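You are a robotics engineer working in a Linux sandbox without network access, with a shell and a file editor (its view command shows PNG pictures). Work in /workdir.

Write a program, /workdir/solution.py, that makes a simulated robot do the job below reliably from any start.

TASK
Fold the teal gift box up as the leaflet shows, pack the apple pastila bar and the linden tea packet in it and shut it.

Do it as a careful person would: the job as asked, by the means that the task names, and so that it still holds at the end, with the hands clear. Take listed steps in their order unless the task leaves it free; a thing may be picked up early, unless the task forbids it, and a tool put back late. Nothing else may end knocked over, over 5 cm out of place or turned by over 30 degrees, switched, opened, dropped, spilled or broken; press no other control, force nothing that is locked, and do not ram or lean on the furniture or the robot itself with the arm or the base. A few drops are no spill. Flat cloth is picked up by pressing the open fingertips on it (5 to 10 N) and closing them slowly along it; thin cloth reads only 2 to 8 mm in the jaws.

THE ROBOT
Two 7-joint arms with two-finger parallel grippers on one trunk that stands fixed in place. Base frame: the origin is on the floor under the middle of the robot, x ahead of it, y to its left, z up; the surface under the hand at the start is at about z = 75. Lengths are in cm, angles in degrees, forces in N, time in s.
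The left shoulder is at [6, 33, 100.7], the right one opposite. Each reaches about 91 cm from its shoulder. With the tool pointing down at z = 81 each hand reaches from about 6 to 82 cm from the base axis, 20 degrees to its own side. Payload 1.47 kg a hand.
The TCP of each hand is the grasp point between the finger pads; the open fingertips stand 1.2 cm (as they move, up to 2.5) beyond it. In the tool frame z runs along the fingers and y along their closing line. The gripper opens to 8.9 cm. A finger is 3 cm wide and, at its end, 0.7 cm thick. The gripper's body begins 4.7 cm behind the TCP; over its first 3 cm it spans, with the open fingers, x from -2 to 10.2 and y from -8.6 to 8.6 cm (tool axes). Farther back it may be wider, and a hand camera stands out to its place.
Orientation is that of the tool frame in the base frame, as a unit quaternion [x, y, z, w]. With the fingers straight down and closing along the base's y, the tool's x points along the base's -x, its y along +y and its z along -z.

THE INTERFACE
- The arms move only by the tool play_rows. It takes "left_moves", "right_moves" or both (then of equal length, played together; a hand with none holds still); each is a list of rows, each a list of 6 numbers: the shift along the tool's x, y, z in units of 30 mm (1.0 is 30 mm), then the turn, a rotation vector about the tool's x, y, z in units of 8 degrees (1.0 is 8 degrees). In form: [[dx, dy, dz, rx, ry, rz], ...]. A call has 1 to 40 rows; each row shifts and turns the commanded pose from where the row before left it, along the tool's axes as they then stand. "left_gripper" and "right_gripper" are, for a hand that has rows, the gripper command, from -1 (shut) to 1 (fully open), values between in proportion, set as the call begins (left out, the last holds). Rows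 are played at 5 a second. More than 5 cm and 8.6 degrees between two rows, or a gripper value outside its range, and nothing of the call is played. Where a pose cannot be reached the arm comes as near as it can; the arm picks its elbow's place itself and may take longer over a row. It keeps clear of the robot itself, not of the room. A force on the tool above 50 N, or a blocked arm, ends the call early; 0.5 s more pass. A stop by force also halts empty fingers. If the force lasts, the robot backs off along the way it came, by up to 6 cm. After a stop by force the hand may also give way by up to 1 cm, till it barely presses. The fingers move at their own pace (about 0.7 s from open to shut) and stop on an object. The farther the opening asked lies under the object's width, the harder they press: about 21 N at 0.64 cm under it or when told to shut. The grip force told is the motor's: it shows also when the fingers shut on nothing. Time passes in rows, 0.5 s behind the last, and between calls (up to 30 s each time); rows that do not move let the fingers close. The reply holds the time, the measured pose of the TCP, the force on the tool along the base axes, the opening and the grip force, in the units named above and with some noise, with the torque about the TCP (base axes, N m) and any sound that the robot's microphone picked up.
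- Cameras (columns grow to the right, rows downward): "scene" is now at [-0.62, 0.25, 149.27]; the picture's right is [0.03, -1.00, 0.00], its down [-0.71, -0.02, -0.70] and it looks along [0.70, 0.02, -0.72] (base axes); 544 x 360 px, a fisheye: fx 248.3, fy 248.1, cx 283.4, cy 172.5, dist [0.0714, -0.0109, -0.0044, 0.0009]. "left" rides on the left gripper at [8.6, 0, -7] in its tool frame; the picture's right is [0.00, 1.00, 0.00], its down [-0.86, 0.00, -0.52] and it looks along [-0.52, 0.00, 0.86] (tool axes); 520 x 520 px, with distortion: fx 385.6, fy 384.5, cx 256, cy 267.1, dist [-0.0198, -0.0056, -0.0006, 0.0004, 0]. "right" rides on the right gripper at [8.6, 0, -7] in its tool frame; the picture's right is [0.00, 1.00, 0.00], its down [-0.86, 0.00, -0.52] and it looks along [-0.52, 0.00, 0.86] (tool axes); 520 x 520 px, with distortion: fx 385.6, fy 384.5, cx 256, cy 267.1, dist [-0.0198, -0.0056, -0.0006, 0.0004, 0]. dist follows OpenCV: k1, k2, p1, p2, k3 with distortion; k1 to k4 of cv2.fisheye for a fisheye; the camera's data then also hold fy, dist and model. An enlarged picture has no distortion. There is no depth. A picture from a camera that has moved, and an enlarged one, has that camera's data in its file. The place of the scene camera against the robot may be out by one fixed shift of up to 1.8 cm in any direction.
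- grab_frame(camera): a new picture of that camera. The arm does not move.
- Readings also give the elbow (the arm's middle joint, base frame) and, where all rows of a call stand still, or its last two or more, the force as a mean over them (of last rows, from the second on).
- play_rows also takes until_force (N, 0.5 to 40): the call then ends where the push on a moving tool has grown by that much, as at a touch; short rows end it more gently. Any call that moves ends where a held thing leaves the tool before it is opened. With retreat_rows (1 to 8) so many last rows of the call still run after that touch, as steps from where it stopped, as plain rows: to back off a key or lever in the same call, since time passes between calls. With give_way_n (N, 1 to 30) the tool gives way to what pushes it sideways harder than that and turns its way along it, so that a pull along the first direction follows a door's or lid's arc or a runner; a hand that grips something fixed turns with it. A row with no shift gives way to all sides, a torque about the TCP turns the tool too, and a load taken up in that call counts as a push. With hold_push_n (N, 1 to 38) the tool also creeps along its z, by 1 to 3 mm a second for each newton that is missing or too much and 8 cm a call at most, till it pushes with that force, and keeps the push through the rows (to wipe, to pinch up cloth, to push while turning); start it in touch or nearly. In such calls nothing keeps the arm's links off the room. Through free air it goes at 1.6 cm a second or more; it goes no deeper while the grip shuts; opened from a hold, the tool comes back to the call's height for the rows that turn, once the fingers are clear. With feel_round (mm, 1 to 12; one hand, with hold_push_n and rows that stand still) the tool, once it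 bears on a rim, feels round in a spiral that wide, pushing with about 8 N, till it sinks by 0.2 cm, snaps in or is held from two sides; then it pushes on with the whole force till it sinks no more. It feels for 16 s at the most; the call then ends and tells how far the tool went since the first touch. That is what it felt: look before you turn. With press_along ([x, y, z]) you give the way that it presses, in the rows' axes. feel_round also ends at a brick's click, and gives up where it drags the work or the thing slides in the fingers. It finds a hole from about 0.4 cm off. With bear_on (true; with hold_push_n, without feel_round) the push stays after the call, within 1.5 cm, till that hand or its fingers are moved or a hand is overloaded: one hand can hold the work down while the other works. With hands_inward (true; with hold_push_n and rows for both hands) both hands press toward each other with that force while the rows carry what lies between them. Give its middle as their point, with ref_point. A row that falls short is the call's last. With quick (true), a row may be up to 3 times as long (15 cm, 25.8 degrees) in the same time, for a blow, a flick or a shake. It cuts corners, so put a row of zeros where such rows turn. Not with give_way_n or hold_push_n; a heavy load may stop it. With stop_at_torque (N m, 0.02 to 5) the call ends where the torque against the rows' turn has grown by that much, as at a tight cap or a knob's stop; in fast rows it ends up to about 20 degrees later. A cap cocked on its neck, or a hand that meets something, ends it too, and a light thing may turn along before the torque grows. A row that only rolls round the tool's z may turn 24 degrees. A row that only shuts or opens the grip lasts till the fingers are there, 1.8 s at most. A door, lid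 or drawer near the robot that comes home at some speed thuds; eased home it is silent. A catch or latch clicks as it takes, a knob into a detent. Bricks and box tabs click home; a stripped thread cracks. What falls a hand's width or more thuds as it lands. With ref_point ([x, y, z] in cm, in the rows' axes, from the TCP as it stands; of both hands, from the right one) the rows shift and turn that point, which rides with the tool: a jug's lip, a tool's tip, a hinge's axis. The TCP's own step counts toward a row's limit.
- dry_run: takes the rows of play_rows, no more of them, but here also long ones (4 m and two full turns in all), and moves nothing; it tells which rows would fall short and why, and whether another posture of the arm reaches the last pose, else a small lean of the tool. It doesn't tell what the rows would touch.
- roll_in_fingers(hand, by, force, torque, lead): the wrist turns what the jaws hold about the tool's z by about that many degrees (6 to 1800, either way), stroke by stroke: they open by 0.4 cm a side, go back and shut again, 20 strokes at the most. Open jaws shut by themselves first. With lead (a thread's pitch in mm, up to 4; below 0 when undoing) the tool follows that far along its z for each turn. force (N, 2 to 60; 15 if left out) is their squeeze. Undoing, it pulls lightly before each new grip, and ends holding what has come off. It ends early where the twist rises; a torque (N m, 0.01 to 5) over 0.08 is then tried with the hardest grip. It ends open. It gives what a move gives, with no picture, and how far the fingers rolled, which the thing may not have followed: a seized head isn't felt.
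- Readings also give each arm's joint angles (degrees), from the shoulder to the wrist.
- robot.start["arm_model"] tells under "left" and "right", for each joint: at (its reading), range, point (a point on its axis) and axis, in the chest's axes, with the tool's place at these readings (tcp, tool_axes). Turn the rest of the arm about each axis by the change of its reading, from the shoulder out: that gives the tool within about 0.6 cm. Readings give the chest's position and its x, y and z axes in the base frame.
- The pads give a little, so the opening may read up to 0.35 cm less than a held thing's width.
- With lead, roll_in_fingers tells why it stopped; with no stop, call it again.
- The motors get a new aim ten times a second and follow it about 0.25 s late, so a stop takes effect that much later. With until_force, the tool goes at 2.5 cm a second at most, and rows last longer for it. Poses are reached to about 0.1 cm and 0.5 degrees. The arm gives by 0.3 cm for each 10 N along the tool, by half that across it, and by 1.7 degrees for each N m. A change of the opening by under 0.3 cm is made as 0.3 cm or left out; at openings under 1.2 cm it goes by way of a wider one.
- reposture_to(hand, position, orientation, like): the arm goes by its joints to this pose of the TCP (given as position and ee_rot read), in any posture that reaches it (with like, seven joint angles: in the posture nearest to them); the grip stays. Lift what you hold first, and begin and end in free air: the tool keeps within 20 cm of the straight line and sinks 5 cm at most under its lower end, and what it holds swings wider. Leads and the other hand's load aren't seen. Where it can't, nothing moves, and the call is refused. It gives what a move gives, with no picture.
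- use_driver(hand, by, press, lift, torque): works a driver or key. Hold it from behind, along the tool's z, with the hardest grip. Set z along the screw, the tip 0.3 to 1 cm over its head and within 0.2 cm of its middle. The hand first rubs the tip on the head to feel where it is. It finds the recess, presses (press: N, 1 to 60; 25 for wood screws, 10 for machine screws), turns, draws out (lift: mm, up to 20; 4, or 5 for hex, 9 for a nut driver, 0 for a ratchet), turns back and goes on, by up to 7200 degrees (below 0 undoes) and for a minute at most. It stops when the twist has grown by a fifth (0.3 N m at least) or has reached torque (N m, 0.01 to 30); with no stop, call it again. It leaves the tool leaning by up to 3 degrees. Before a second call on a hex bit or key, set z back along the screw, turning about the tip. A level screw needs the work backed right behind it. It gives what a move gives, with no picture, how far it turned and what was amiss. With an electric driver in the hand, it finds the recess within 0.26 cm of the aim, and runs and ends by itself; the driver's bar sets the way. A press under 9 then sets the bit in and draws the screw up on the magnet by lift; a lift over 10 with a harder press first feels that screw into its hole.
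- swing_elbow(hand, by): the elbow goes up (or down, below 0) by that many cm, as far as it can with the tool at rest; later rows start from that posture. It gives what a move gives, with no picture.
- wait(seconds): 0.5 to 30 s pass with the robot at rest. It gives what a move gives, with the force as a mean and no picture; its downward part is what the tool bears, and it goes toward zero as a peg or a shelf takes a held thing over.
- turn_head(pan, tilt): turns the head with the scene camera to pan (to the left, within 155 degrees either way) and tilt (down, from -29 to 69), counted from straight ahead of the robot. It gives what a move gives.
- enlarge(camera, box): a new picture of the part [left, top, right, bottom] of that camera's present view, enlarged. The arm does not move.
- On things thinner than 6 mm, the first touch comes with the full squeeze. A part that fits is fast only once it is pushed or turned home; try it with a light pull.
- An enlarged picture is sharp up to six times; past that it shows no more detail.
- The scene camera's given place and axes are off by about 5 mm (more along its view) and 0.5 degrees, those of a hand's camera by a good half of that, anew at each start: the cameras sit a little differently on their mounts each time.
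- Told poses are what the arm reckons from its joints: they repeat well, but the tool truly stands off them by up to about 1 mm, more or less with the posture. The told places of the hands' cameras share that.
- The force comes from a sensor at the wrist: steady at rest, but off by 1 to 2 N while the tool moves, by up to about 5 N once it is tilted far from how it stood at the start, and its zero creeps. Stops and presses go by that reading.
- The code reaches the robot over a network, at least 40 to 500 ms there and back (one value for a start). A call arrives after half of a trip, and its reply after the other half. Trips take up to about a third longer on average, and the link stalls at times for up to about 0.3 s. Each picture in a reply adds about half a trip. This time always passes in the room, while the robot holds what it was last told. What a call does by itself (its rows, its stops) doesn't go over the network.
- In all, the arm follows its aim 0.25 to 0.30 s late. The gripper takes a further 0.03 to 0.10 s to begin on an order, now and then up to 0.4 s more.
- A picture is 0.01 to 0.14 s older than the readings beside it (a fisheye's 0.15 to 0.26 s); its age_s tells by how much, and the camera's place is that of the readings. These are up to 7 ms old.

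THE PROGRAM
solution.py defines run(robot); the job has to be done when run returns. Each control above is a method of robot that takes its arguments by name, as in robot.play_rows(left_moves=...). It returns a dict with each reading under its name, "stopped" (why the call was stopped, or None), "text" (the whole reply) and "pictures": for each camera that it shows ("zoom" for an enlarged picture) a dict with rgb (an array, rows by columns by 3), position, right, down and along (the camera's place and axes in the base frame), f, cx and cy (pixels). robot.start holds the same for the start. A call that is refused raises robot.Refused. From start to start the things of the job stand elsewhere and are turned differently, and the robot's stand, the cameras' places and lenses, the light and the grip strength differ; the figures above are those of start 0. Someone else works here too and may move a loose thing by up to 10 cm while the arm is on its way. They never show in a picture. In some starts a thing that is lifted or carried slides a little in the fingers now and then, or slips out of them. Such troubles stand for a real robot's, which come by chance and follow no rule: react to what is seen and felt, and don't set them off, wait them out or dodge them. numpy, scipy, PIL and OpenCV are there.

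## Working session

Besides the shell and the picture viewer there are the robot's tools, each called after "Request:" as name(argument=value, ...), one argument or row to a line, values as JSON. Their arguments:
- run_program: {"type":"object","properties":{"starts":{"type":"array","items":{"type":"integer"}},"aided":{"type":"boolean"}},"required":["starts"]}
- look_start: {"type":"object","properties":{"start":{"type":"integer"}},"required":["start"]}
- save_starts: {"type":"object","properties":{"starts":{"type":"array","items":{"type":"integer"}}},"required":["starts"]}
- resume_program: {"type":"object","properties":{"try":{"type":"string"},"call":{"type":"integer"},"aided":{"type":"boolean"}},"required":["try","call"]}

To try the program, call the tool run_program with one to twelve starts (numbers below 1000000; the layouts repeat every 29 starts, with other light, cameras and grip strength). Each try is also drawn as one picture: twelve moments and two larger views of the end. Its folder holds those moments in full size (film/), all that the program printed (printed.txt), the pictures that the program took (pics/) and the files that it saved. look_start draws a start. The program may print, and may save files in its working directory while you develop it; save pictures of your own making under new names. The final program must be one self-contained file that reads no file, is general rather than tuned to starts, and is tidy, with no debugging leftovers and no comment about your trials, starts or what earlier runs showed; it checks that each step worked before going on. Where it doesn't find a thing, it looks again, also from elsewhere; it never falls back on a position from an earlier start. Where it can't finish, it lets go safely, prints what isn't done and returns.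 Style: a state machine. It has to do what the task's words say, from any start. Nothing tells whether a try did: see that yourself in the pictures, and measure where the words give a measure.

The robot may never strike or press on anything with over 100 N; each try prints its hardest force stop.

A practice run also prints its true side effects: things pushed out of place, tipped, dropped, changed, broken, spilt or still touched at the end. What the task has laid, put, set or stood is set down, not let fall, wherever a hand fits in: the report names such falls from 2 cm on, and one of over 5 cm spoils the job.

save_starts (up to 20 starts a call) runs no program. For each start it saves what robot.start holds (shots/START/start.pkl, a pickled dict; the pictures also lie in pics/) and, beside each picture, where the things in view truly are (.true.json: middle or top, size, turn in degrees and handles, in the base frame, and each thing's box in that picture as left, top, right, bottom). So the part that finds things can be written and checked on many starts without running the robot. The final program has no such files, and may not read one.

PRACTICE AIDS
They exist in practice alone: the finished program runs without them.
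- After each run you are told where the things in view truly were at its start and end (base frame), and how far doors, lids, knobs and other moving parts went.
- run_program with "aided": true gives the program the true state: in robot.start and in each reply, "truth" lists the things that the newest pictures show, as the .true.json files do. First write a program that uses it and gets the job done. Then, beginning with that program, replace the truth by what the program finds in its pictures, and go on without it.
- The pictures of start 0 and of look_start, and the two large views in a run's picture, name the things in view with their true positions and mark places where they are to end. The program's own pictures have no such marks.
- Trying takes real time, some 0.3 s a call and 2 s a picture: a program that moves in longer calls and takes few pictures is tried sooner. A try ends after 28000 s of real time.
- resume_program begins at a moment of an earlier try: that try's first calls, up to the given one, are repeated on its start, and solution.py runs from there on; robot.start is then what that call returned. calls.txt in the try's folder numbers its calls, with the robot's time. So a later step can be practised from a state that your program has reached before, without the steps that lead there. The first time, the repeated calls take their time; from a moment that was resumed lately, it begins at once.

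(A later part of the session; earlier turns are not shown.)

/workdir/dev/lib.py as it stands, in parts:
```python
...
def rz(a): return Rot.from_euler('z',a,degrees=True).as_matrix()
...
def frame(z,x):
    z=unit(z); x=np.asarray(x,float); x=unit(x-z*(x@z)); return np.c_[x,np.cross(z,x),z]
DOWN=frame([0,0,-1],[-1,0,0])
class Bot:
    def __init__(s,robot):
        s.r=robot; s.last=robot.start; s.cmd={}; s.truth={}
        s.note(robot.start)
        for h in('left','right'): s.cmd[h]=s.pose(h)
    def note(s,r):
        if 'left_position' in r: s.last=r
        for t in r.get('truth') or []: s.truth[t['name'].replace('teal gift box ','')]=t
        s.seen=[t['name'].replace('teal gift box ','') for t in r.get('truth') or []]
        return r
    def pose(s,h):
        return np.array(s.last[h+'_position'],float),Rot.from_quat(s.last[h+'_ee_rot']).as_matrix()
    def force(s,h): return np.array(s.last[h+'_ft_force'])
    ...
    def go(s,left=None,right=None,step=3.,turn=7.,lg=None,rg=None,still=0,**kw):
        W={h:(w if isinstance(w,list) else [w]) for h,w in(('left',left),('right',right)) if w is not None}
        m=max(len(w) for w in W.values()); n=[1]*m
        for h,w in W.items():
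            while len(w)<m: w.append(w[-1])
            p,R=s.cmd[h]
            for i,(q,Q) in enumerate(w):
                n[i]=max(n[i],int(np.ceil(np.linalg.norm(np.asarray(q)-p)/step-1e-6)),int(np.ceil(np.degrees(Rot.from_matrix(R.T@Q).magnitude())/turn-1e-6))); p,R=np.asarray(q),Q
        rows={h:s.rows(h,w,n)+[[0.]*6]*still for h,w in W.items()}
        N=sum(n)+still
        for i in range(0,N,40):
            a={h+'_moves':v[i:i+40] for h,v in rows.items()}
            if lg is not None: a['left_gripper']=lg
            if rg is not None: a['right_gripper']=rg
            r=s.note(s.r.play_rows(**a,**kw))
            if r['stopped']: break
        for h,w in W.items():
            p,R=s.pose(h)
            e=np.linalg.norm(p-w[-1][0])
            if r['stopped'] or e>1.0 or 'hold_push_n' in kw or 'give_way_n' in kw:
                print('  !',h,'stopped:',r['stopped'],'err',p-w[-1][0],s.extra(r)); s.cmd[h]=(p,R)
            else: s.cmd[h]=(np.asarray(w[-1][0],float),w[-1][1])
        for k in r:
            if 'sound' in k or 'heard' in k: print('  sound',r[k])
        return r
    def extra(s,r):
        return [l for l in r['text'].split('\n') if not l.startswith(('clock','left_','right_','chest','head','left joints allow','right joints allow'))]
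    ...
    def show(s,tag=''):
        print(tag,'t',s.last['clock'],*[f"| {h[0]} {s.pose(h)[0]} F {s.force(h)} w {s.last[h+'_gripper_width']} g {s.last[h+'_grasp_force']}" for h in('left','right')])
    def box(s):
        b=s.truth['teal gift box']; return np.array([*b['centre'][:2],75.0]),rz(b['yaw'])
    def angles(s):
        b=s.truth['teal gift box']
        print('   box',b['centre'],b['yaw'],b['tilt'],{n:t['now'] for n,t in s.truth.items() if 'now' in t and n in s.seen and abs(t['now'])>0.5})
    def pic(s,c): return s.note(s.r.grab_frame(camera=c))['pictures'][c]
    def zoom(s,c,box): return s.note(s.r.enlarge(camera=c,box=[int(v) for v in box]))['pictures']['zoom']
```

Request:
run_program(
  starts=[5],
  aided=true,
)

```text
start 5: the program ran to its end; ended at 34 s after 28 calls; force stops 0; side effects: none; picture: runs/005_start5/film.png
truly, at the start (base frame, cm): teal gift box middle [49.0, -1.4, 75.1], turned -69.0 degrees; apple pastila bar middle [53.2, 32.0, 75.9], turned -88.0 degrees; teal gift box inside top [49.4, -1.3, 75.3], turned -69.0 degrees; linden tea packet middle [51.8, -35.9, 75.9], turned 99.0 degrees; teal gift box right front ear middle [45.1, -14.6, 75.1], turned to -0.0 degrees (shut 90.0, open 0.0); teal gift box right inner wall middle [55.9, -19.0, 75.1], turned to 0.0 degrees (shut 90.0, open 0.0); teal gift box right wall top middle [54.7, -15.8, 75.1], turned to 0.0 degrees (shut 90.0, open 0.0); teal gift box right outer wall middle [53.4, -12.6, 75.1], turned to -0.0 degrees (shut 90.0, open 0.0); teal gift box left inner wall middle [42.1, 16.2, 75.1], turned to 0.0 degrees (shut 90.0, open 0.0); teal gift box left wall top middle [43.3, 13.0, 75.1], turned to 0.0 degrees (shut 90.0, open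 0.0); teal gift box left outer wall middle [44.6, 9.8, 75.1], turned to -0.0 degrees (shut 90.0, open 0.0); teal gift box front wall middle [41.1, -4.5, 75.1], turned to 0.0 degrees (shut 90.0, open 0.0); teal gift box left back ear middle [52.9, 11.8, 75.1], turned to 0.0 degrees (shut 90.0, open 0.0); teal gift box left front ear middle [37.2, 5.7, 75.1], turned to -0.0 degrees (shut 90.0, open 0.0); teal gift box right back ear middle [60.8, -8.4, 75.1], turned to 0.0 degrees (shut 90.0, open 0.0); teal gift box left lid wing middle [61.1, 14.1, 75.1], turned to 0.0 degrees (shut 90.0, open 0.0)
truly, at the end (base frame, cm): teal gift box middle [49.0, -1.4, 75.1], turned -69.0 degrees; apple pastila bar middle [53.2, 32.0, 75.9], turned -88.0 degrees; teal gift box inside top [49.4, -1.3, 75.3], turned -69.0 degrees; linden tea packet middle [51.8, -35.9, 75.9], turned 99.0 degrees; teal gift box right outer wall middle [53.4, -12.6, 75.1], turned to -0.0 degrees (shut 90.0, open 0.0); teal gift box right front ear middle [45.1, -14.6, 75.1], turned to -0.0 degrees (shut 90.0, open 0.0); teal gift box right wall top middle [54.7, -15.8, 75.1], turned to 0.0 degrees (shut 90.0, open 0.0); teal gift box right inner wall middle [55.9, -19.0, 75.1], turned to 0.0 degrees (shut 90.0, open 0.0); teal gift box right back ear middle [60.8, -8.4, 75.1], turned to 0.0 degrees (shut 90.0, open 0.0); teal gift box front wall middle [41.1, -4.5, 75.1], turned to 0.0 degrees (shut 90.0, open 0.0); teal gift box back wall middle [57.0, 1.7, 75.1], turned to -0.0 degrees (shut 90.0, open 0.0); teal gift box left inner wall middle [42.1, 16.2, 75.1], turned to 0.0 degrees (shut 90.0, open 0.0); teal gift box left wall top middle [43.3, 13.0, 75.1], turned to 0.0 degrees (shut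 90.0, open 0.0); teal gift box left back ear middle [52.9, 11.8, 75.1], turned to 0.0 degrees (shut 90.0, open 0.0); teal gift box right lid wing middle [68.4, -4.5, 75.1], turned to 0.0 degrees (shut 90.0, open 0.0); teal gift box left lid wing middle [61.1, 14.1, 75.1], turned to 0.0 degrees (shut 90.0, open 0.0)
truly, parts that move: teal gift box right front ear turns from 90 (shut) to 0 (open) degrees: -0 at the start, -0 to -0 on the way, -0 at the end; teal gift box right inner wall turns from 90 (shut) to 0 (open) degrees: 0 at the start, 0 to 0 on the way, 0 at the end; teal gift box right wall top turns from 90 (shut) to 0 (open) degrees: 0 at the start, 0 to 0 on the way, 0 at the end; teal gift box right outer wall turns from 90 (shut) to 0 (open) degrees: -0 at the start, -0 to -0 on the way, -0 at the end; teal gift box left inner wall turns from 90 (shut) to 0 (open) degrees: 0 at the start, 0 to 0 on the way, 0 at the end; teal gift box left wall top turns from 90 (shut) to 0 (open) degrees: 0 at the start, 0 to 0 on the way, 0 at the end; teal gift box left outer wall turns from 90 (shut) to 0 (open) degrees: -0 at the start, -0 to -0 on the way, -0 at the end; teal gift box front wall turns from 90 (shut) to 0 (open) degrees: 0 at the start, 0 to 0 on the way, 0 at the end
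[76.8, -32.8, -52.2, 124.4, -25.9, 78.4, -144.9] [74.9, -24.6, -42.8, 116.5, -16.7, 82.5, -142.9]
  ! right stopped: None err [-5.68 -9.21 -3.51] ['right hand out of reach, approached as far as the arm can: row 8 (row 8: the arm is stretched; short by 2.4 cm and 2.0 degrees)']
view t 5.2 | l [ 35.01  44.97 104.97] F [ 0.5  0.1 -0.1] w 8.89 g 0.0 | r [ 54.54  -7.74 109.05] F [-0.1  0.2  0.1] w 8.89 g 0.0
[31.6, 52.0, -45.8, 20.5, 45.3, 132.0, -160.1]
 t 7.8 | l [ 35.04  44.98 104.96] F [ 0.5 -0.1  0.1] w 8.89 g 0.0 | r [ 49.98 -12.07  99.95] F [-0.1 -0.1  0. ] w 8.89 g 0.1
 t 13.7 | l [ 50.    27.56 102.26] F [0.6 0.  0.3] w 8.89 g 0.0 | r [ 49.96 -11.99 100.01] F [-0.4  0.1  0.1] w 8.89 g 0.1
[96.3, -70.1, -111.4, 120.5, 49.7, 81.5, -130.0] [0.001, 1.0, 0.001, 0.0]
 t 15.4 | l [ 50.    27.56 102.26] F [0.7 0.1 0.2] w 8.89 g 0.0 | r [ 49.96 -11.99 100.01] F [-0.2  0.2  0.2] w 8.89 g 0.0
 t 18.0 | l [ 50.    27.56 102.26] F [0.6 0.1 0.2] w 8.89 g 0.0 | r [ 49.96 -11.99 100.01] F [-0.2  0.   0.1] w 3.95 g 0.0
 t 20.2 | l [ 50.    27.56 102.26] F [0.6 0.1 0.1] w 8.89 g 0.1 | r [ 49.96 -11.99 100.01] F [-0.2  0.   0. ] w 0.0 g 16.9
 t 26.8 | l [ 50.02  27.56 102.26] F [0.7 0.1 0.4] w 8.89 g 0.1 | r [ 49.99 -12.01  99.91] F [-0.3  0.1  0.3] w 0.0 g 16.2
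[96.2, -70.1, -111.4, 120.5, 49.6, 81.5, -130.0] [-0.583, 0.813, -0.001, -0.001]
 t 29.1 | l [ 50.02  27.57 102.26] F [0.7 0.  0.4] w 8.89 g 0.0 | r [ 49.99 -12.01  99.91] F [-0.3  0.1  0.2] w 8.89 g 0.0
 t 31.3 | l [ 50.02  27.57 102.26] F [0.6 0.1 0.5] w 8.89 g 0.0 | r [ 49.99 -12.01  99.91] F [-0.2  0.   0. ] w 3.99 g 0.1
 t 33.5 | l [ 50.02  27.57 102.26] F [0.6 0.  0.5] w 8.89 g 0.1 | r [ 49.99 -12.01  99.91] F [-0.2  0.1  0.3] w 0.0 g 17.4
```

```bash
cd /workdir; cat > dev/mont.py <<'E'
import sys,glob
from PIL import Image,ImageDraw
# mont.py cols size files...
cols=int(sys.argv[1]); sz=int(sys.argv[2]); fs=sys.argv[3:]
ims=[Image.open(f).convert('RGB') for f in fs]
h=max(int(sz*i.size[1]/i.size[0]) for i in ims)
W=Image.new('RGB',(cols*sz,h*((len(ims)+cols-1)//cols)))
for k,(i,f) in enumerate(zip(ims,fs)):
    i=i.resize((sz,int(sz*i.size[1]/i.size[0])),Image.LANCZOS); ImageDraw.Draw(i).text((3,3),f.split('/')[-1][:-4],fill=(255,255,0))
    W.paste(i,((k%cols)*sz,(k//cols)*h))
W.save('/workdir/pics/m.png')
E
ls runs/005_start5/pics/*.png | tr '\n' ' '; python3 dev/mont.py 4 400 $(ls runs/005_start5/pics/*.png | tail -10 | grep zoom)
```

```text
runs/005_start5/pics/000_left.png runs/005_start5/pics/000_right.png runs/005_start5/pics/000_scene.png runs/005_start5/pics/004_right.png runs/005_start5/pics/005_zoom.png runs/005_start5/pics/006_zoom.png runs/005_start5/pics/007_zoom.png runs/005_start5/pics/008_zoom.png runs/005_start5/pics/014_zoom.png runs/005_start5/pics/016_zoom.png runs/005_start5/pics/019_zoom.png runs/005_start5/pics/020_zoom.png runs/005_start5/pics/021_left.png runs/005_start5/pics/026_zoom.png runs/005_start5/pics/029_zoom.png runs/005_start5/pics/031_zoom.png runs/005_start5/pics/032_zoom.png runs/005_start5/pics/033_left.png 
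```

View /workdir/pics/m.png

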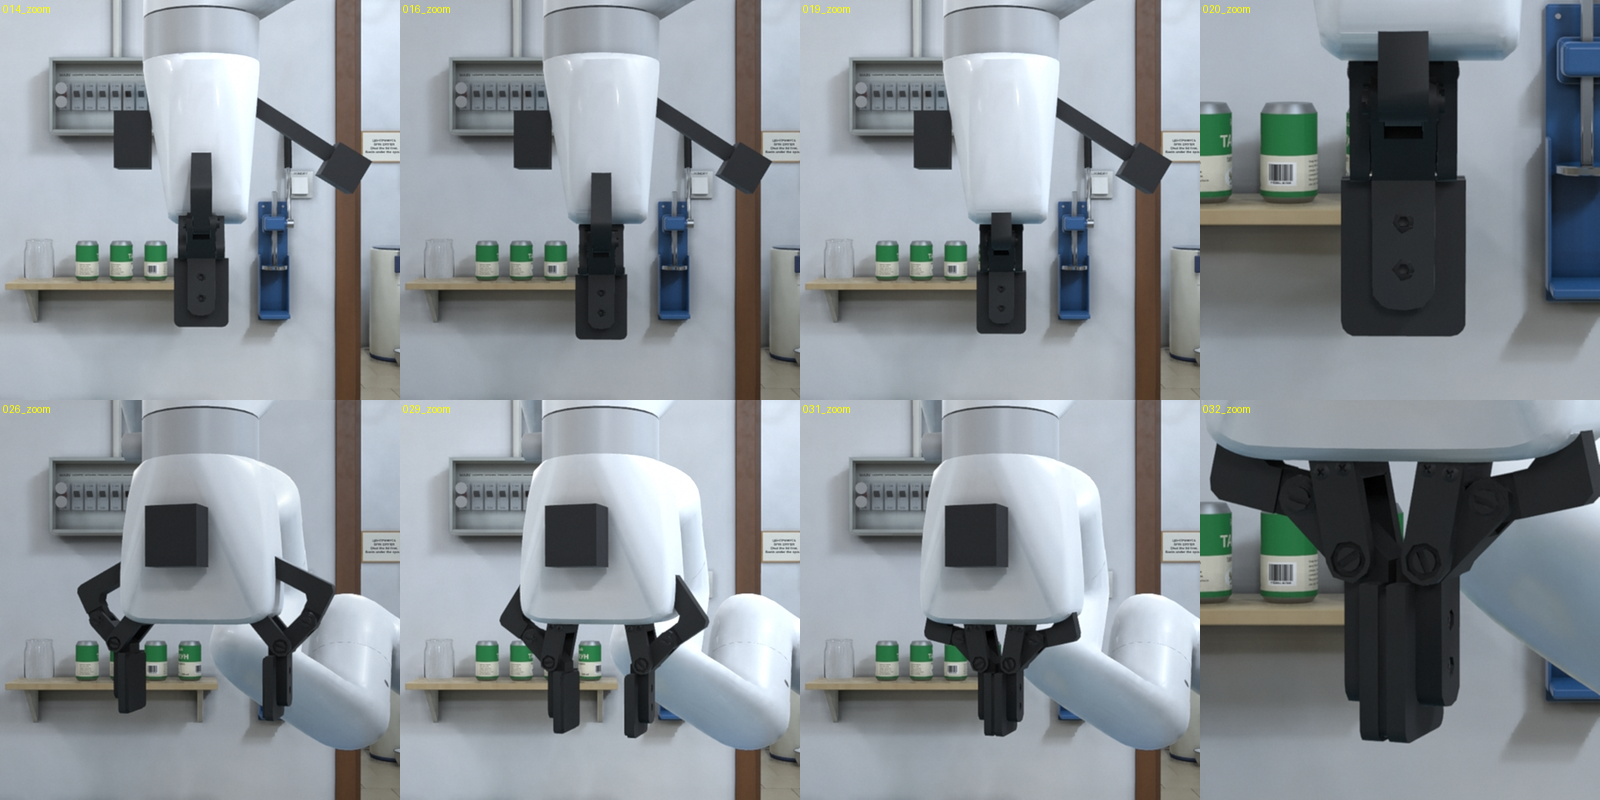

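```bash
cd /workdir; cat > dev/ortho.py <<'E'
import json,numpy as np,cv2
def load(f):
    d=json.load(open(f[:-4]+'.json')); d={k:(np.array(v) if isinstance(v,list) else v) for k,v in d.items()}
    d['rgb']=cv2.imread(f)[...,::-1].copy(); return d
def project(c,P):
    d=np.asarray(P,float)-c['position']; x,y,z=d@c['right'],d@c['down'],d@c['along']
    k=c.get('dist')
    if c.get('model')=='fisheye':
        r=np.hypot(x,y)+1e-9; t=np.arctan2(r,z); s=t*(1+k[0]*t**2+k[1]*t**4+k[2]*t**6+k[3]*t**8)/r; u,v=x*s,y*s
    else:
        z=np.maximum(z,1e-3); u,v=x/z,y/z
        if k is not None:
            r2=np.minimum(u*u+v*v,2); s=1+k[0]*r2+k[1]*r2**2+k[4]*r2**3
            u,v=u*s+2*k[2]*u*v+k[3]*(r2+2*u*u),v*s+k[2]*(r2+2*v*v)+2*k[3]*u*v
    return np.stack([c['cx']+c['f']*u,c['cy']+c.get('fy',c['f'])*v],-1)
def ortho(c,o,ex,ey,xr,yr,res):
    xs=np.arange(xr[0],xr[1],1/res); ys=np.arange(yr[1],yr[0],-1/res)
    P=o+xs[None,:,None]*ex+ys[:,None,None]*ey
    uv=project(c,P).astype(np.float32)
    return cv2.remap(c['rgb'],uv[...,0],uv[...,1],cv2.INTER_CUBIC)
def grid(im,xr,yr,res,step=1):
    im=im.copy(); ov=im.copy()
    for x in np.arange(np.ceil(xr[0]),xr[1],step):
        u=int(round((x-xr[0])*res)); cv2.line(ov,(u,0),(u,im.shape[0]),(255,255,0) if x%5==0 else (255,128,128),1)
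    for y in np.arange(np.ceil(yr[0]),yr[1],step):
        v=int(round((yr[1]-y)*res)); cv2.line(ov,(0,v),(im.shape[1],v),(255,255,0) if y%5==0 else (255,128,128),1)
    im=cv2.addWeighted(im,.7,ov,.3,0)
    for x in np.arange(np.ceil(xr[0]/5)*5,xr[1],5): cv2.putText(im,str(int(x)),(int((x-xr[0])*res)+2,12),0,.45,(255,255,0),1)
    for y in np.arange(np.ceil(yr[0]/5)*5,yr[1],5): cv2.putText(im,str(int(y)),(2,int((yr[1]-y)*res)-2),0,.45,(255,255,0),1)
    return im
E
python3 - <<'E'
import sys; sys.path.insert(0,'dev')
from ortho import *; from lib import *
B=rz(-68.6); o=np.array([49.0,-1.4,75.28])
xr,yr=(-24,24),(-13,29); res=30
acc=None
im=ortho(load('runs/005_start5/pics/004_right.png'),o,B[:,0],B[:,1],xr,yr,res)
for i in (5,6,7,8):
    z=ortho(load(f'runs/005_start5/pics/00{i}_zoom.png'),o,B[:,0],B[:,1],xr,yr,res)
    m=cv2.erode((z.sum(2)>0).astype(np.uint8),np.ones((7,7)))>0; im[m]=z[m]
im=np.clip(im*1.3,0,255).astype(np.uint8)
cv2.imwrite('pics/m.png',grid(im,xr,yr,res)[...,::-1])
E
```

```text
(no output)
```

View /workdir/pics/m.png

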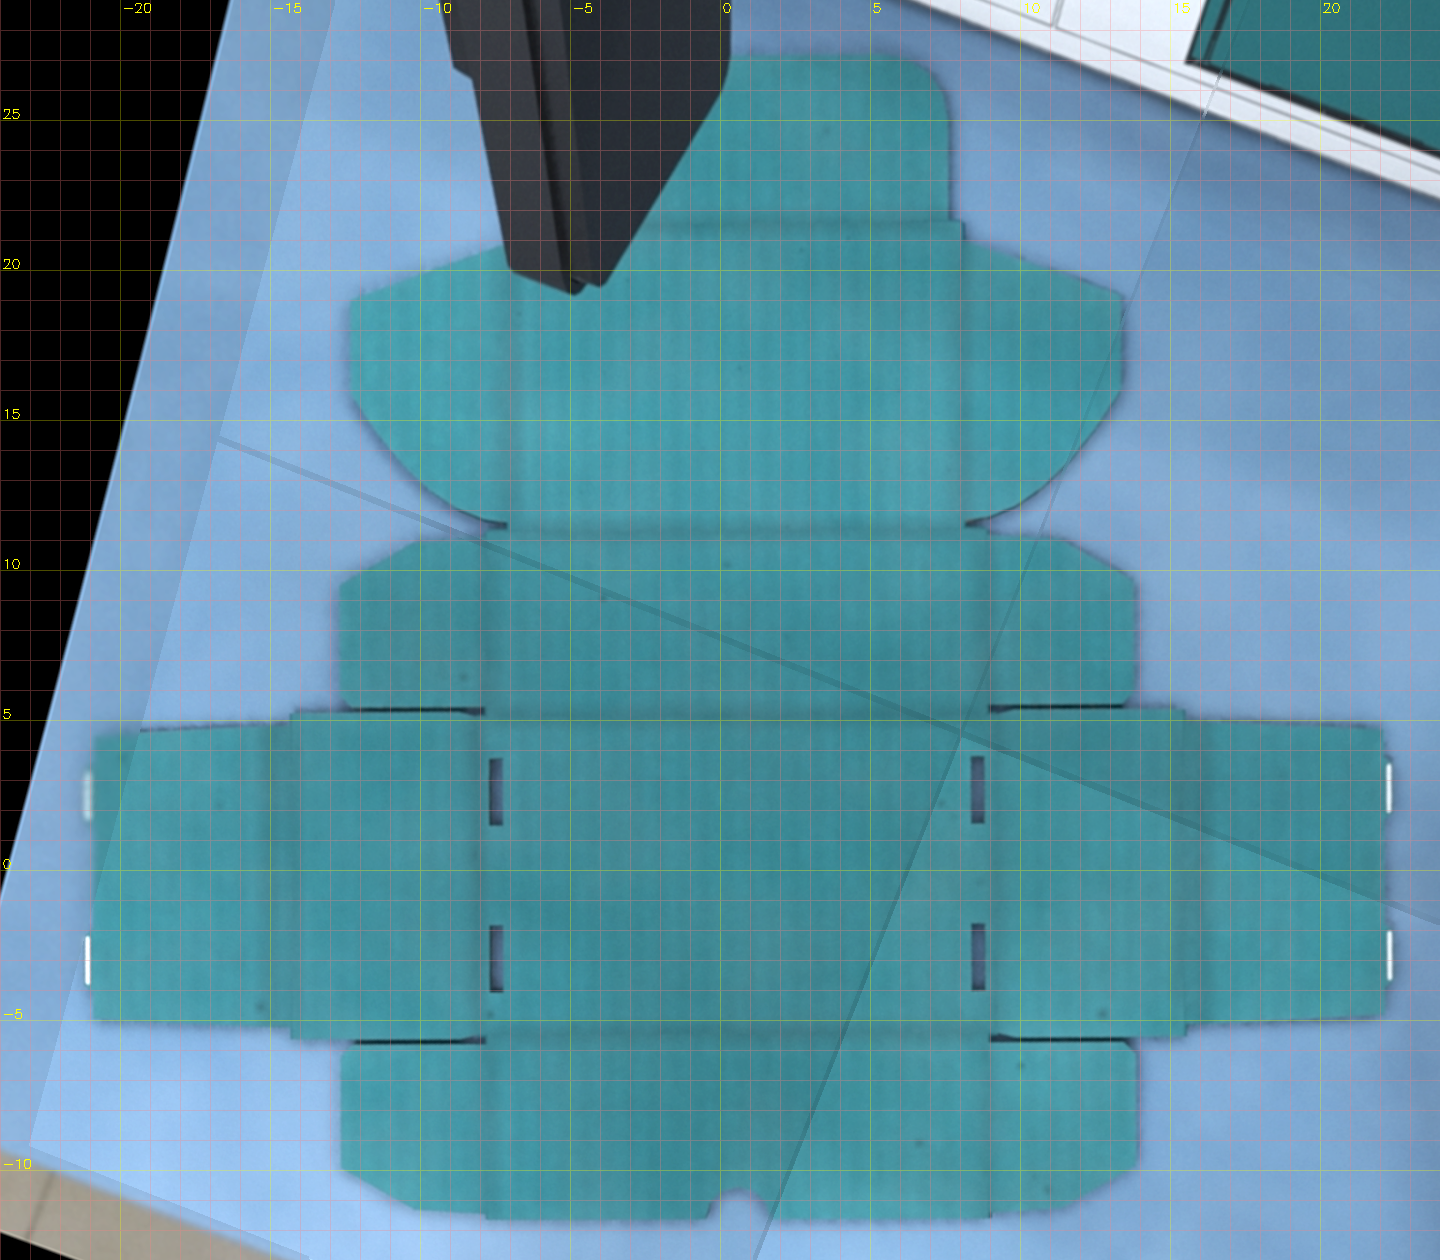

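```bash
cd /workdir; cat > dev/kin.py <<'E'
import numpy as np
from scipy.spatial.transform import Rotation as Rot
def skew(a): return np.array([[0,-a[2],a[1]],[a[2],0,-a[0]],[-a[1],a[0],0]])
class Chain:
    def __init__(s,start,h):
        m=start['arm_model'][h]; A=np.array(start['chest axes']).T; o=np.array(start['chest position'])
        s.at=np.array(m['at']); s.rng=np.array(m['range']); s.pt=np.array(m['point'])@A.T+o
        s.ax=np.array(m['axis'])@A.T; s.ax/=np.linalg.norm(s.ax,axis=1)[:,None]
        s.tcp=A@np.array(m['tcp'])+o; s.R=Rot.from_matrix(A@np.array(m['tool_axes']).T).as_matrix()
        s.K=[skew(a) for a in s.ax]; s.K2=[k@k for k in s.K]
    def fk(s,q):
        R=np.eye(3); t=np.zeros(3); P=np.zeros((7,3)); X=np.zeros((7,3)); d=np.radians(q-s.at)
        for i in range(7):
            P[i]=R@s.pt[i]+t; X[i]=R@s.ax[i]
            Q=np.eye(3)+np.sin(d[i])*s.K[i]+(1-np.cos(d[i]))*s.K2[i]
            t=t+R@(s.pt[i]-Q@s.pt[i]); R=R@Q
        return R@s.tcp+t,R@s.R,P,X
    def ik(s,p,R,q0,n=60,pull=0.):
        q=np.array(q0,float)
        for _ in range(n):
            t,Q,P,X=s.fk(q)
            e=np.r_[p-t,20*Rot.from_matrix(R@Q.T).as_rotvec()]
            if np.abs(e).max()<0.01: break
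            J=np.r_[np.cross(X,t-P).T,20*X.T]
            dq=np.degrees(J.T@np.linalg.solve(J@J.T+2*np.eye(6),e))
            dq*=min(1,15/np.abs(dq).max())
            q=np.clip(q+dq,s.rng[:,0]+3,s.rng[:,1]-3)
        return q,np.abs(e).max()
E
python3 - <<'E'
import sys; sys.path.insert(0,'dev')
from kin import *; from lib import *
import pickle
st=pickle.load(open('shots/5/start.pkl','rb'))
for h in('left','right'):
    c=Chain(st,h); p,R,P,X=c.fk(np.zeros(7)); print(h,p,R); print(np.c_[P,X])
    sg=1 if h=='left' else -1
    for s in range(20):
        s0=pickle.load(open(f'shots/{s}/start.pkl','rb')); q=np.array(s0[h+'_joint angles']); print(s,q,s0[h+'_position'],s0[h+'_elbow'],c.fk(q)[0]-s0[h+'_position']) if s<9 else 0
E
```

```text
left [ -4.1   33.   188.94] [[-1.  0.  0.]
 [-0. -1.  0.]
 [ 0.  0.  1.]]
[[  6.    32.99 100.7    0.     0.    -1.  ]
 [  6.    32.99 100.7   -0.     1.     0.  ]
 [  6.    32.99 130.    -0.     0.    -1.  ]
 [ 11.25  32.99 130.    -0.     1.    -0.  ]
 [  3.51  32.99 164.25  -0.    -0.    -1.  ]
 [  3.51  32.99 164.25  -0.     1.    -0.  ]
 [ -4.09  32.99 173.96  -0.    -0.    -1.  ]]
0 [-28.1 -17.4 -27.4 113.8  -8.   81.8 126.7] [25.67, 67.89, 108.07] [1.1, 33.09, 130.11] [-0.01 -0.01  0.03]
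1 [  55.   -27.7  -18.9  120.7   -8.8   85.6 -141.1] [35.89, 15.89, 109.39] [2.1, 41.5, 129.01] [0.02 0.03 0.  ]
2 [  39.6  -14.3  -13.6  114.2   -3.4   79.7 -153. ] [43.26, 16.47, 107.16] [5.02, 35.41, 130.39] [ 0.   -0.04  0.02]
3 [  84.5  -34.   -49.7  121.7  -25.5   82.6 -136.3] [41.74, 20.04, 104.77] [8.71, 46.91, 126.89] [-0.   -0.06 -0.  ]
4 [  83.3  -33.7  -60.1  121.2  -29.4   78.7 -145.8] [46.21, 26.8, 101.79] [8.91, 47.51, 126.51] [ 0.   -0.05  0.03]
5 [  74.9  -24.6  -42.8  116.5  -16.7   82.5 -142.9] [42.45, 18.5, 107.11] [7.2, 42.31, 128.91] [-0.01  0.01 -0.04]
6 [  39.3  -13.5  -13.9  124.3   -3.5   68.8 -153. ] [43.31, 16.39, 100.56] [5.31, 35.21, 130.39] [-0.02 -0.04 -0.  ]
7 [  39.9  -14.4  -14.   117.2   -3.6   76.8 -152.9] [43.25, 16.46, 105.38] [4.98, 35.49, 130.3] [-0.   -0.02 -0.  ]
8 [  38.8  -16.6  -14.9  125.1   -4.4   71.  -154. ] [42.59, 18.13, 101.73] [4.1, 36.2, 130.21] [-0.    0.04 -0.02]
right [ -4.1  -33.   188.91] [[-1. -0.  0.]
 [ 0. -1.  0.]
 [ 0.  0.  1.]]
[[  6.   -33.01 100.7    0.     0.     1.  ]
 [  6.   -33.01 100.7   -0.     1.     0.  ]
 [  6.   -33.01 130.    -0.     0.     1.  ]
 [ 11.25 -33.01 130.     0.     1.    -0.  ]
 [  3.49 -33.01 164.24  -0.     0.     1.  ]
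 [  3.49 -33.01 164.24   0.     1.    -0.  ]
 [ -4.1  -33.   173.93   0.     0.     1.  ]]
0 [  26.8   -0.7    5.6  114.2    0.1   66.4 -147.6] [45.64, -7.74, 98.76] [10.08, -30.3, 130.11] [ 0.06 -0.05  0.09]
1 [ -73.5   42.5  107.1  113.9  -40.5   83.3 -135.1] [49.62, -23.15, 100.55] [16.11, -49.5, 123.39] [ 0.   -0.04 -0.05]
2 [  78.7   -8.2  -63.9  117.3   -8.    66.6 -161.7] [50.54, -23.59, 98.76] [10.19, -35.8, 130.0] [-0.02 -0.06 -0.01]
3 [  30.6   -4.4    0.2  109.4    0.    75.  -149.2] [45.28, -9.64, 104.24] [8.6, -31.49, 130.31] [-0.05  0.01  0.03]
4 [  58.   -10.9  -28.8  119.    -5.6   70.6 -148.6] [44.25, -13.68, 101.6] [7.59, -35.19, 130.3] [ 0.   -0.01  0.01]
5 [  76.8  -32.8  -52.2  124.4  -25.9   78.4 -144.9] [43.81, -25.12, 102.37] [6.99, -46.8, 127.11] [-0.01  0.03 -0.03]
6 [  79.   -33.1  -44.4  117.1  -22.5   88.1 -139.5] [41.06, -21.29, 108.63] [7.09, -46.32, 127.31] [ 0.02 -0.03 -0.04]
7 [  80.8  -29.7  -48.3  122.8  -22.2   78.8 -139. ] [42.13, -19.24, 103.6] [8.01, -45.02, 127.89] [-0.02  0.02  0.03]
8 [-12.1   8.5 -29.5  99.1   4.4  73.6 137.6] [45.96, -65.75, 102.08] [14.09, -37.39, 128.99] [-0.06 -0.02 -0.06]
```

```bash
cd /workdir; cat >> dev/lib.py <<'E'
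def tip(w): return 1.2-4.204+np.sqrt(5.5**2-(3.5465-(8.89-w)/2)**2)
def at(point,R,local): return (np.asarray(point,float)-R@np.asarray(local,float),R)
E
cat > solution.py <<'E'
import sys,os
sys.path.insert(0,'/workdir/dev')
from lib import *
def run(robot):
    b=Bot(robot); c,B=b.box(); W=lambda *p:c+B@np.array(p,float)
    T=[0,0,tip(0)]
    RL=B@frame([0,0,-1],[-1,0,0]); RR=B@frame([0,0,-1],[1,0,0])
    b.go(left=at(W(-13,0,10),RL,T),right=at(W(4,-13.0,10),RR,T),lg=-1,rg=-1); b.show()
    b.go(left=at(W(-13,0,1),RL,T),right=at(W(4,-13.0,1),RR,T)); b.show()
    b.go(left=at(W(-13,0,-0.5),RL,T),step=.1,until_force=5); b.show('L')
    b.go(right=at(W(4,-13.0,-0.5),RR,T),step=.1,until_force=2); b.show('R')
    z=b.pose('right')[0][2]-tip(0)-75+0.12; print('z',z)
    b.go(right=at(W(4,-13.0,z),RR,T)); b.show('R')
    b.go(right=at(W(4,-11.5,z),RR,T),step=.1,until_force=2); b.show('R')
    y0=(B.T@(b.pose('right')[0]-c))[1]; print('y0',y0)
    b.pic('scene'); print(b.seen); b.angles()
    for a in (5,10,15,20,30):
        t=np.radians(a)
        b.go(right=at(W(4,y0+6.25*(1-np.cos(t))+a*0.01,z+6.25*np.sin(t)*(1 if a<16 else .7)),RR,T),step=.2); b.show(a); b.angles()
    b.zoom('scene',[270,150,430,270])
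E
```

```text
(no output)
```

Request:
run_program(
  starts=[5],
  aided=true,
)

```text
start 5: the program ran to its end; ended at 87 s after 19 calls; force stops 0; side effects: gift left side is still touched; picture: runs/006_start5/film.png
truly, at the start (base frame, cm): teal gift box middle [49.0, -1.4, 75.1], turned -69.0 degrees; apple pastila bar middle [53.2, 32.0, 75.9], turned -88.0 degrees; teal gift box inside top [49.4, -1.3, 75.3], turned -69.0 degrees; linden tea packet middle [51.8, -35.9, 75.9], turned 99.0 degrees; teal gift box right front ear middle [45.1, -14.6, 75.1], turned to -0.0 degrees (shut 90.0, open 0.0); teal gift box right inner wall middle [55.9, -19.0, 75.1], turned to 0.0 degrees (shut 90.0, open 0.0); teal gift box right wall top middle [54.7, -15.8, 75.1], turned to 0.0 degrees (shut 90.0, open 0.0); teal gift box right outer wall middle [53.4, -12.6, 75.1], turned to -0.0 degrees (shut 90.0, open 0.0); teal gift box left inner wall middle [42.1, 16.2, 75.1], turned to 0.0 degrees (shut 90.0, open 0.0); teal gift box left wall top middle [43.3, 13.0, 75.1], turned to 0.0 degrees (shut 90.0, open 0.0); teal gift box left outer wall middle [44.6, 9.8, 75.1], turned to -0.0 degrees (shut 90.0, open 0.0); teal gift box front wall middle [41.1, -4.5, 75.1], turned to 0.0 degrees (shut 90.0, open 0.0); teal gift box left back ear middle [52.9, 11.8, 75.1], turned to 0.0 degrees (shut 90.0, open 0.0); teal gift box left front ear middle [37.2, 5.7, 75.1], turned to -0.0 degrees (shut 90.0, open 0.0); teal gift box right back ear middle [60.8, -8.4, 75.1], turned to 0.0 degrees (shut 90.0, open 0.0); teal gift box left lid wing middle [61.1, 14.1, 75.1], turned to 0.0 degrees (shut 90.0, open 0.0)
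truly, at the end (base frame, cm): teal gift box middle [49.0, -1.5, 75.1], turned -68.0 degrees; apple pastila bar middle [53.2, 32.0, 75.9], turned -88.0 degrees; teal gift box inside top [49.4, -1.3, 75.3], turned -68.0 degrees; linden tea packet middle [51.8, -35.9, 75.9], turned 99.0 degrees; teal gift box left outer wall middle [44.6, 9.7, 75.1], turned to -0.0 degrees (shut 90.0, open 0.0); teal gift box left wall top middle [43.4, 12.9, 75.2], turned to 0.0 degrees (shut 90.0, open 0.0); teal gift box left inner wall middle [42.1, 16.1, 75.2], turned to -0.0 degrees (shut 90.0, open 0.0); teal gift box left back ear middle [52.9, 11.7, 75.1], turned to 0.0 degrees (shut 90.0, open 0.0); teal gift box left front ear middle [37.2, 5.6, 75.2], turned to 0.0 degrees (shut 90.0, open 0.0); teal gift box front wall middle [41.1, -4.6, 75.1], turned to -0.0 degrees (shut 90.0, open 0.0); teal gift box back wall middle [57.0, 1.7, 75.1], turned to -0.0 degrees (shut 90.0, open 0.0); teal gift box left lid wing middle [61.1, 14.1, 75.1], turned to 0.0 degrees (shut 90.0, open 0.0); teal gift box right front ear middle [45.2, -14.7, 75.1], turned to -0.0 degrees (shut 90.0, open 0.0); teal gift box lid middle [64.8, 4.7, 75.1], turned to 0.0 degrees (shut 90.0, open 0.0); teal gift box right outer wall middle [53.4, -12.6, 75.1], turned to -0.0 degrees (shut 90.0, open 0.0); teal gift box right back ear middle [60.8, -8.5, 75.2], turned to 0.0 degrees (shut 90.0, open 0.0)
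truly, parts that move: teal gift box right front ear turns from 90 (shut) to 0 (open) degrees: -0 at the start, -0 to -0 on the way, -0 at the end; teal gift box right inner wall turns from 90 (shut) to 0 (open) degrees: 0 at the start, 0 to 0 on the way, 0 at the end; teal gift box right wall top turns from 90 (shut) to 0 (open) degrees: 0 at the start, 0 to 0 on the way, -0 at the end; teal gift box right outer wall turns from 90 (shut) to 0 (open) degrees: -0 at the start, -0 to -0 on the way, -0 at the end; teal gift box left inner wall turns from 90 (shut) to 0 (open) degrees: 0 at the start, 0 to 0 on the way, -0 at the end; teal gift box left wall top turns from 90 (shut) to 0 (open) degrees: 0 at the start, 0 to 0 on the way, 0 at the end; teal gift box left outer wall turns from 90 (shut) to 0 (open) degrees: -0 at the start, -0 to -0 on the way, -0 at the end; teal gift box front wall turns from 90 (shut) to 0 (open) degrees: 0 at the start, 0 to 0 on the way, -0 at the end
far along as the tool got"]
L t 28.6 | l [44.54 10.88 77.74] F [0.4 0.4 0.7] w 0.0 g 15.1 | r [ 39.45 -13.3   90.8 ] F [-0.1  0.1  0.1] w 0.0 g 16.0
  ! right stopped: None err [-4.5   1.24  4.27] []
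R t 61.2 | l [44.55 10.89 77.75] F [0.7 0.3 0.6] w 0.0 g 17.2 | r [33.8  -8.55 81.19] F [-0.3  0.1  0.1] w 0.0 g 16.6
z 3.887887418233926
  ! right stopped: None err [-4.48  1.24 -0.1 ] ['right hand out of reach, approached as far as the arm can: row 1 (row 1: joint 7 at its end (1 is at the shoulder); short by 1.6 cm and 6.0 degrees)']
R t 62.1 | l [44.54 10.89 77.75] F [0.8 0.4 0.6] w 0.0 g 15.2 | r [33.82 -8.55 81.21] F [-0.3  0.1  0.2] w 0.0 g 16.1
  ! right stopped: None err [-5.01 -1.61 -2.09] ['right hand out of reach, approached as far as the arm can: row 3 (row 3: joint 2, 7 at its end (1 is at the shoulder); short by 0.3 cm and 1.0 degrees)']
R t 70.0 | l [44.55 10.87 77.75] F [0.6 0.4 0.6] w 0.0 g 15.1 | r [ 34.69 -10.87  79.22] F [-0.3  0.1  0. ] w 0.0 g 16.4
y0 -16.753280385368953
['teal gift box', 'apple pastila bar', 'inside', 'linden tea packet', 'left outer wall', 'left wall top', 'left inner wall', 'left back ear', 'left front ear', 'front wall', 'right front ear', 'back wall', 'left lid wing', 'right outer wall', 'right wall top', 'lid']
   box [49.0, -1.5, 75.1] -68.0 0 {}
  ! right stopped: None err [-1.74  1.06 -0.9 ] []
5 t 73.6 | l [44.54 10.88 77.75] F [0.5 0.4 0.5] w 0.0 g 16.4 | r [ 33.12 -10.05  80.95] F [-0.4  0.4  0.1] w 0.0 g 16.9
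   box [49.0, -1.5, 75.2] -68.0 0 {}
  ! right stopped: None err [-2.49  1.24 -0.58] []
10 t 76.9 | l [44.54 10.88 77.75] F [0.6 0.4 0.5] w 0.0 g 14.9 | r [32.48 -9.83 81.82] F [-0.2  0.2  0.2] w 0.0 g 16.4
   box [49.0, -1.5, 75.1] -68.0 0 {}
  ! right stopped: None err [-3.44  1.41  0.11] []
15 t 80.7 | l [44.54 10.88 77.75] F [0.3 0.5 0.8] w 0.0 g 16.6 | r [31.69 -9.6  83.04] F [-0.3  0.2  0.2] w 0.0 g 16.8
   box [49.0, -1.5, 75.1] -68.0 0 {}
  ! right stopped: None err [-4.18  1.51  1.13] []
20 t 85.4 | l [44.54 10.87 77.75] F [0.6 0.3 0.6] w 0.0 g 14.9 | r [31.15 -9.42 83.94] F [-0.3  0.2  0.2] w 0.0 g 16.6
   box [49.0, -1.5, 75.1] -68.0 0 {}
  ! right stopped: None err [-4.72  1.3   0.54] ['right hand out of reach, approached as far as the arm can: row 2 (row 2: joint 2, 7 at its end (1 is at the shoulder); short by 0.4 cm and 1.0 degrees)']
30 t 86.5 | l [44.54 10.87 77.75] F [0.6 0.3 0.6] w 0.0 g 14.8 | r [31.13 -9.43 84.04] F [-0.2  0.2  0.3] w 0.0 g 16.1
   box [49.0, -1.5, 75.1] -68.0 0 {}
```

```bash
cd /workdir; head -8 runs/006_start5/printed.txt | cut -c1-400; cat runs/006_start5/calls.txt | tr '\n' ';'; python3 dev/mont.py 3 500 runs/006_start5/film/0[2-4]*.png runs/006_start5/film/11*.png
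```

```text
  ! left stopped: None err [-0.37  1.45  3.7 ] ['right hand out of reach, approached as far as the arm can: row 13 (row 13: joint 2, 7 at its end (1 is at the shoulder); short by 1.0 cm and 5.0 degrees)']
  ! right stopped: None err [ 1.27 -3.54  3.56] ['right hand out of reach, approached as far as the arm can: row 13 (row 13: joint 2, 7 at its end (1 is at the shoulder); short by 1.0 cm and 5.0 degrees)']
 t 3.4 | l [43.97 12.19 91.12] F [0.6 0.1 0.2] w 0.0 g 17.7 | r [ 39.57 -13.33  90.98] F [-0.1  0.1  0.1] w 0.0 g 16.5
  ! left stopped: None err [-0.27  1.09 10.12] ['right hand out of reach, approached as far as the arm can: row 1 (row 1: joint 2, 7 at its end (1 is at the shoulder); short by 2.4 cm and 5.0 degrees)']
  ! right stopped: None err [ 1.14 -3.51 12.37] ['right hand out of reach, approached as far as the arm can: row 1 (row 1: joint 2, 7 at its end (1 is at the shoulder); short by 2.4 cm and 5.0 degrees)']
 t 4.3 | l [44.07 11.83 88.54] F [ 0.  -0.3 -0.1] w 0.0 g 16.9 | r [ 39.44 -13.3   90.79] F [0.1 0.2 0.1] w 0.0 g 16.7
  ! left stopped: stopped in row 32 (left hand): the force on the tool changed by as much as was asked; the commanded pose now lies on the row's line, as far along as the tool got err [0.2  0.14 0.82] ["stopped in row 32 (left hand): the force on the tool changed by as much as was asked; the commanded pose now lies on the row's line, as far along as the tool got"]
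L t 28.6 | l [44.54 10.88 77.74] F [0.4 0.4 0.7] w 0.0 g 15.1 | r [ 39.45 -13.3   90.8 ] F [-0.1  0.1  0.1] w 0.0 g 16.0
1 3.4 s play_rows;2 4.3 s play_rows;3 12.9 s play_rows;4 21.6 s play_rows;5 28.6 s play_rows;6 37.4 s play_rows;7 46.2 s play_rows;8 55.5 s play_rows;9 61.2 s play_rows;10 62.1 s play_rows;11 68.7 s play_rows;12 70.0 s play_rows;13 70.1 s grab_frame;14 73.6 s play_rows;15 76.9 s play_rows;16 80.7 s play_rows;17 85.4 s play_rows;18 86.5 s play_rows;19 86.6 s enlarge;
```

View /workdir/pics/m.png

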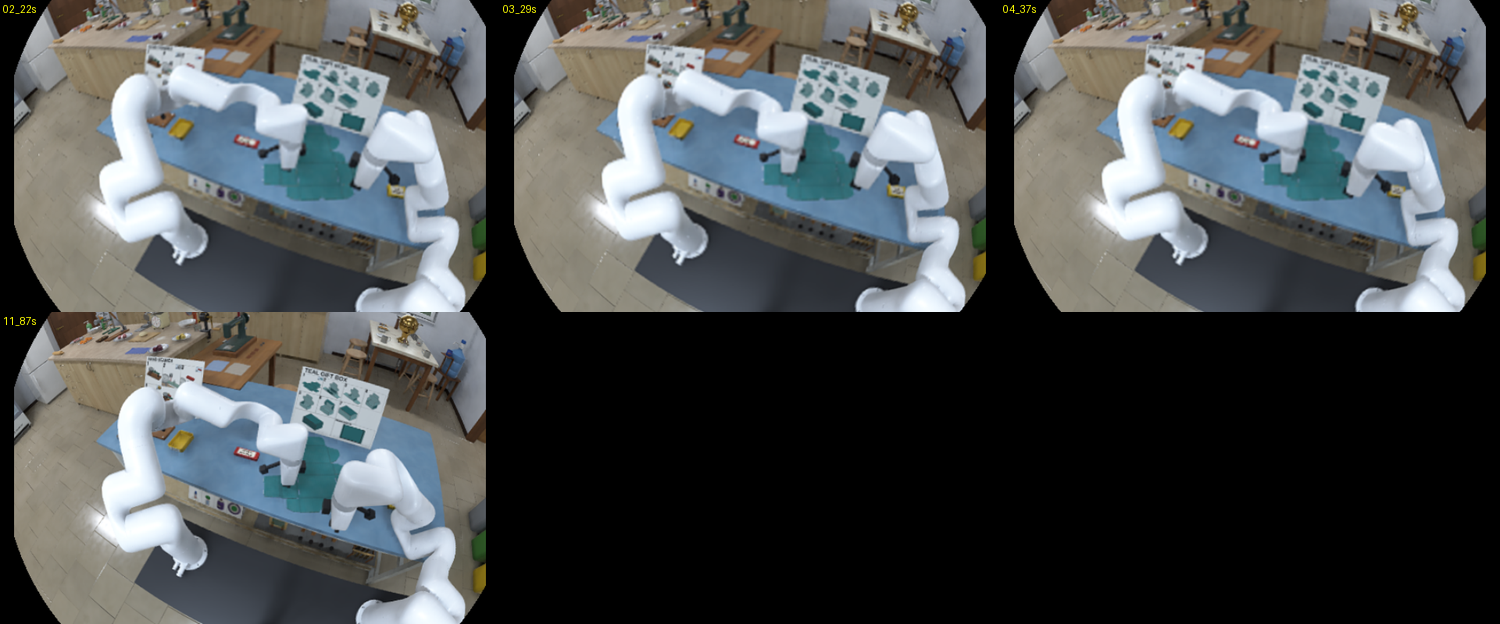

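```bash
cd /workdir
python3 - <<'E'
s=open('dev/lib.py').read()
s=s.replace("class Bot:\n    def __init__(s,robot):\n","from kin import Chain\nimport pickle\nclass Bot:\n    def __init__(s,robot):\n        st=robot.start if 'arm_model' in robot.start else pickle.load(open('/workdir/shots/5/start.pkl','rb'))\n        s.ch={h:Chain(st,h) for h in('left','right')}\n")
s=s.replace("    def extra(s,r):","""    def q(s,h): return np.array(s.last[h+'_joint angles'],float)
    def route(s,h,p,R):
        p0,R0=s.cmd[h]; p=np.asarray(p,float); best=None
        ax=np.cross(R0[:,2],R[:,2]); ang=np.arctan2(np.linalg.norm(ax),R0[:,2]@R[:,2]); sw=ax/(np.linalg.norm(ax)+1e-12)*ang
        M=(Rot.from_rotvec(sw).as_matrix()@R0).T@R; tw=np.degrees(np.arctan2(M[1,0],M[0,0]))
        for t in (tw,tw-360*np.sign(tw)):
            n=max(1,int(np.ceil(max(abs(t)/7,np.degrees(ang)/7,np.hypot(t,np.degrees(ang))/7.5,np.linalg.norm(p-p0)/4))))
            way=[(p0+(p-p0)*i/n,Rot.from_rotvec(sw*i/n).as_matrix()@R0@rz(t*i/n)) for i in range(1,n+1)]
            q=s.q(h); cost=abs(t)*.01
            for w in way:
                q,e=s.ch[h].ik(*w,q); cost+=e*10+max(0,abs(q[6])-165)
            if best is None or cost<best[0]: best=(cost,way)
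        return best[1]
    def reach(s,left=None,right=None,**kw):
        W={h:s.route(h,*w) for h,w in(('left',left),('right',right)) if w is not None}
        return s.go(**W,step=4.5,turn=8.2,**kw)
    def extra(s,r):""")
s=s.replace("""print('  !',h,'stopped:',r['stopped'],'err',p-w[-1][0],s.extra(r)); s.cmd[h]=(p,R)""","""print('  !',h,'err',p-w[-1][0],[x[:150] for x in s.extra(r)] if not 'by as much as was asked' in str(r['stopped']) else 'touch'); s.cmd[h]=(p,R)
                if not r['stopped'] and e>1 and 'hold_push_n' not in kw and 'give_way_n' not in kw: s.show('SHORT'); print(s.q(h)); raise RuntimeError('short')""")
open('dev/lib.py','w').write(s)
s=open('solution.py').read()
s=s.replace("b.go(left=at(W(-13,0,10)","b.reach(left=at(W(-13,0,10)")
s=s.replace("b.go(left=at(W(-13,0,-0.5),RL,T),step=.1,until_force=5); b.show('L')","b.go(left=at(W(-13,0,0.1),RL,T),step=.2); b.show('L')")
open('solution.py','w').write(s)
E
```

```text
(no output)
```

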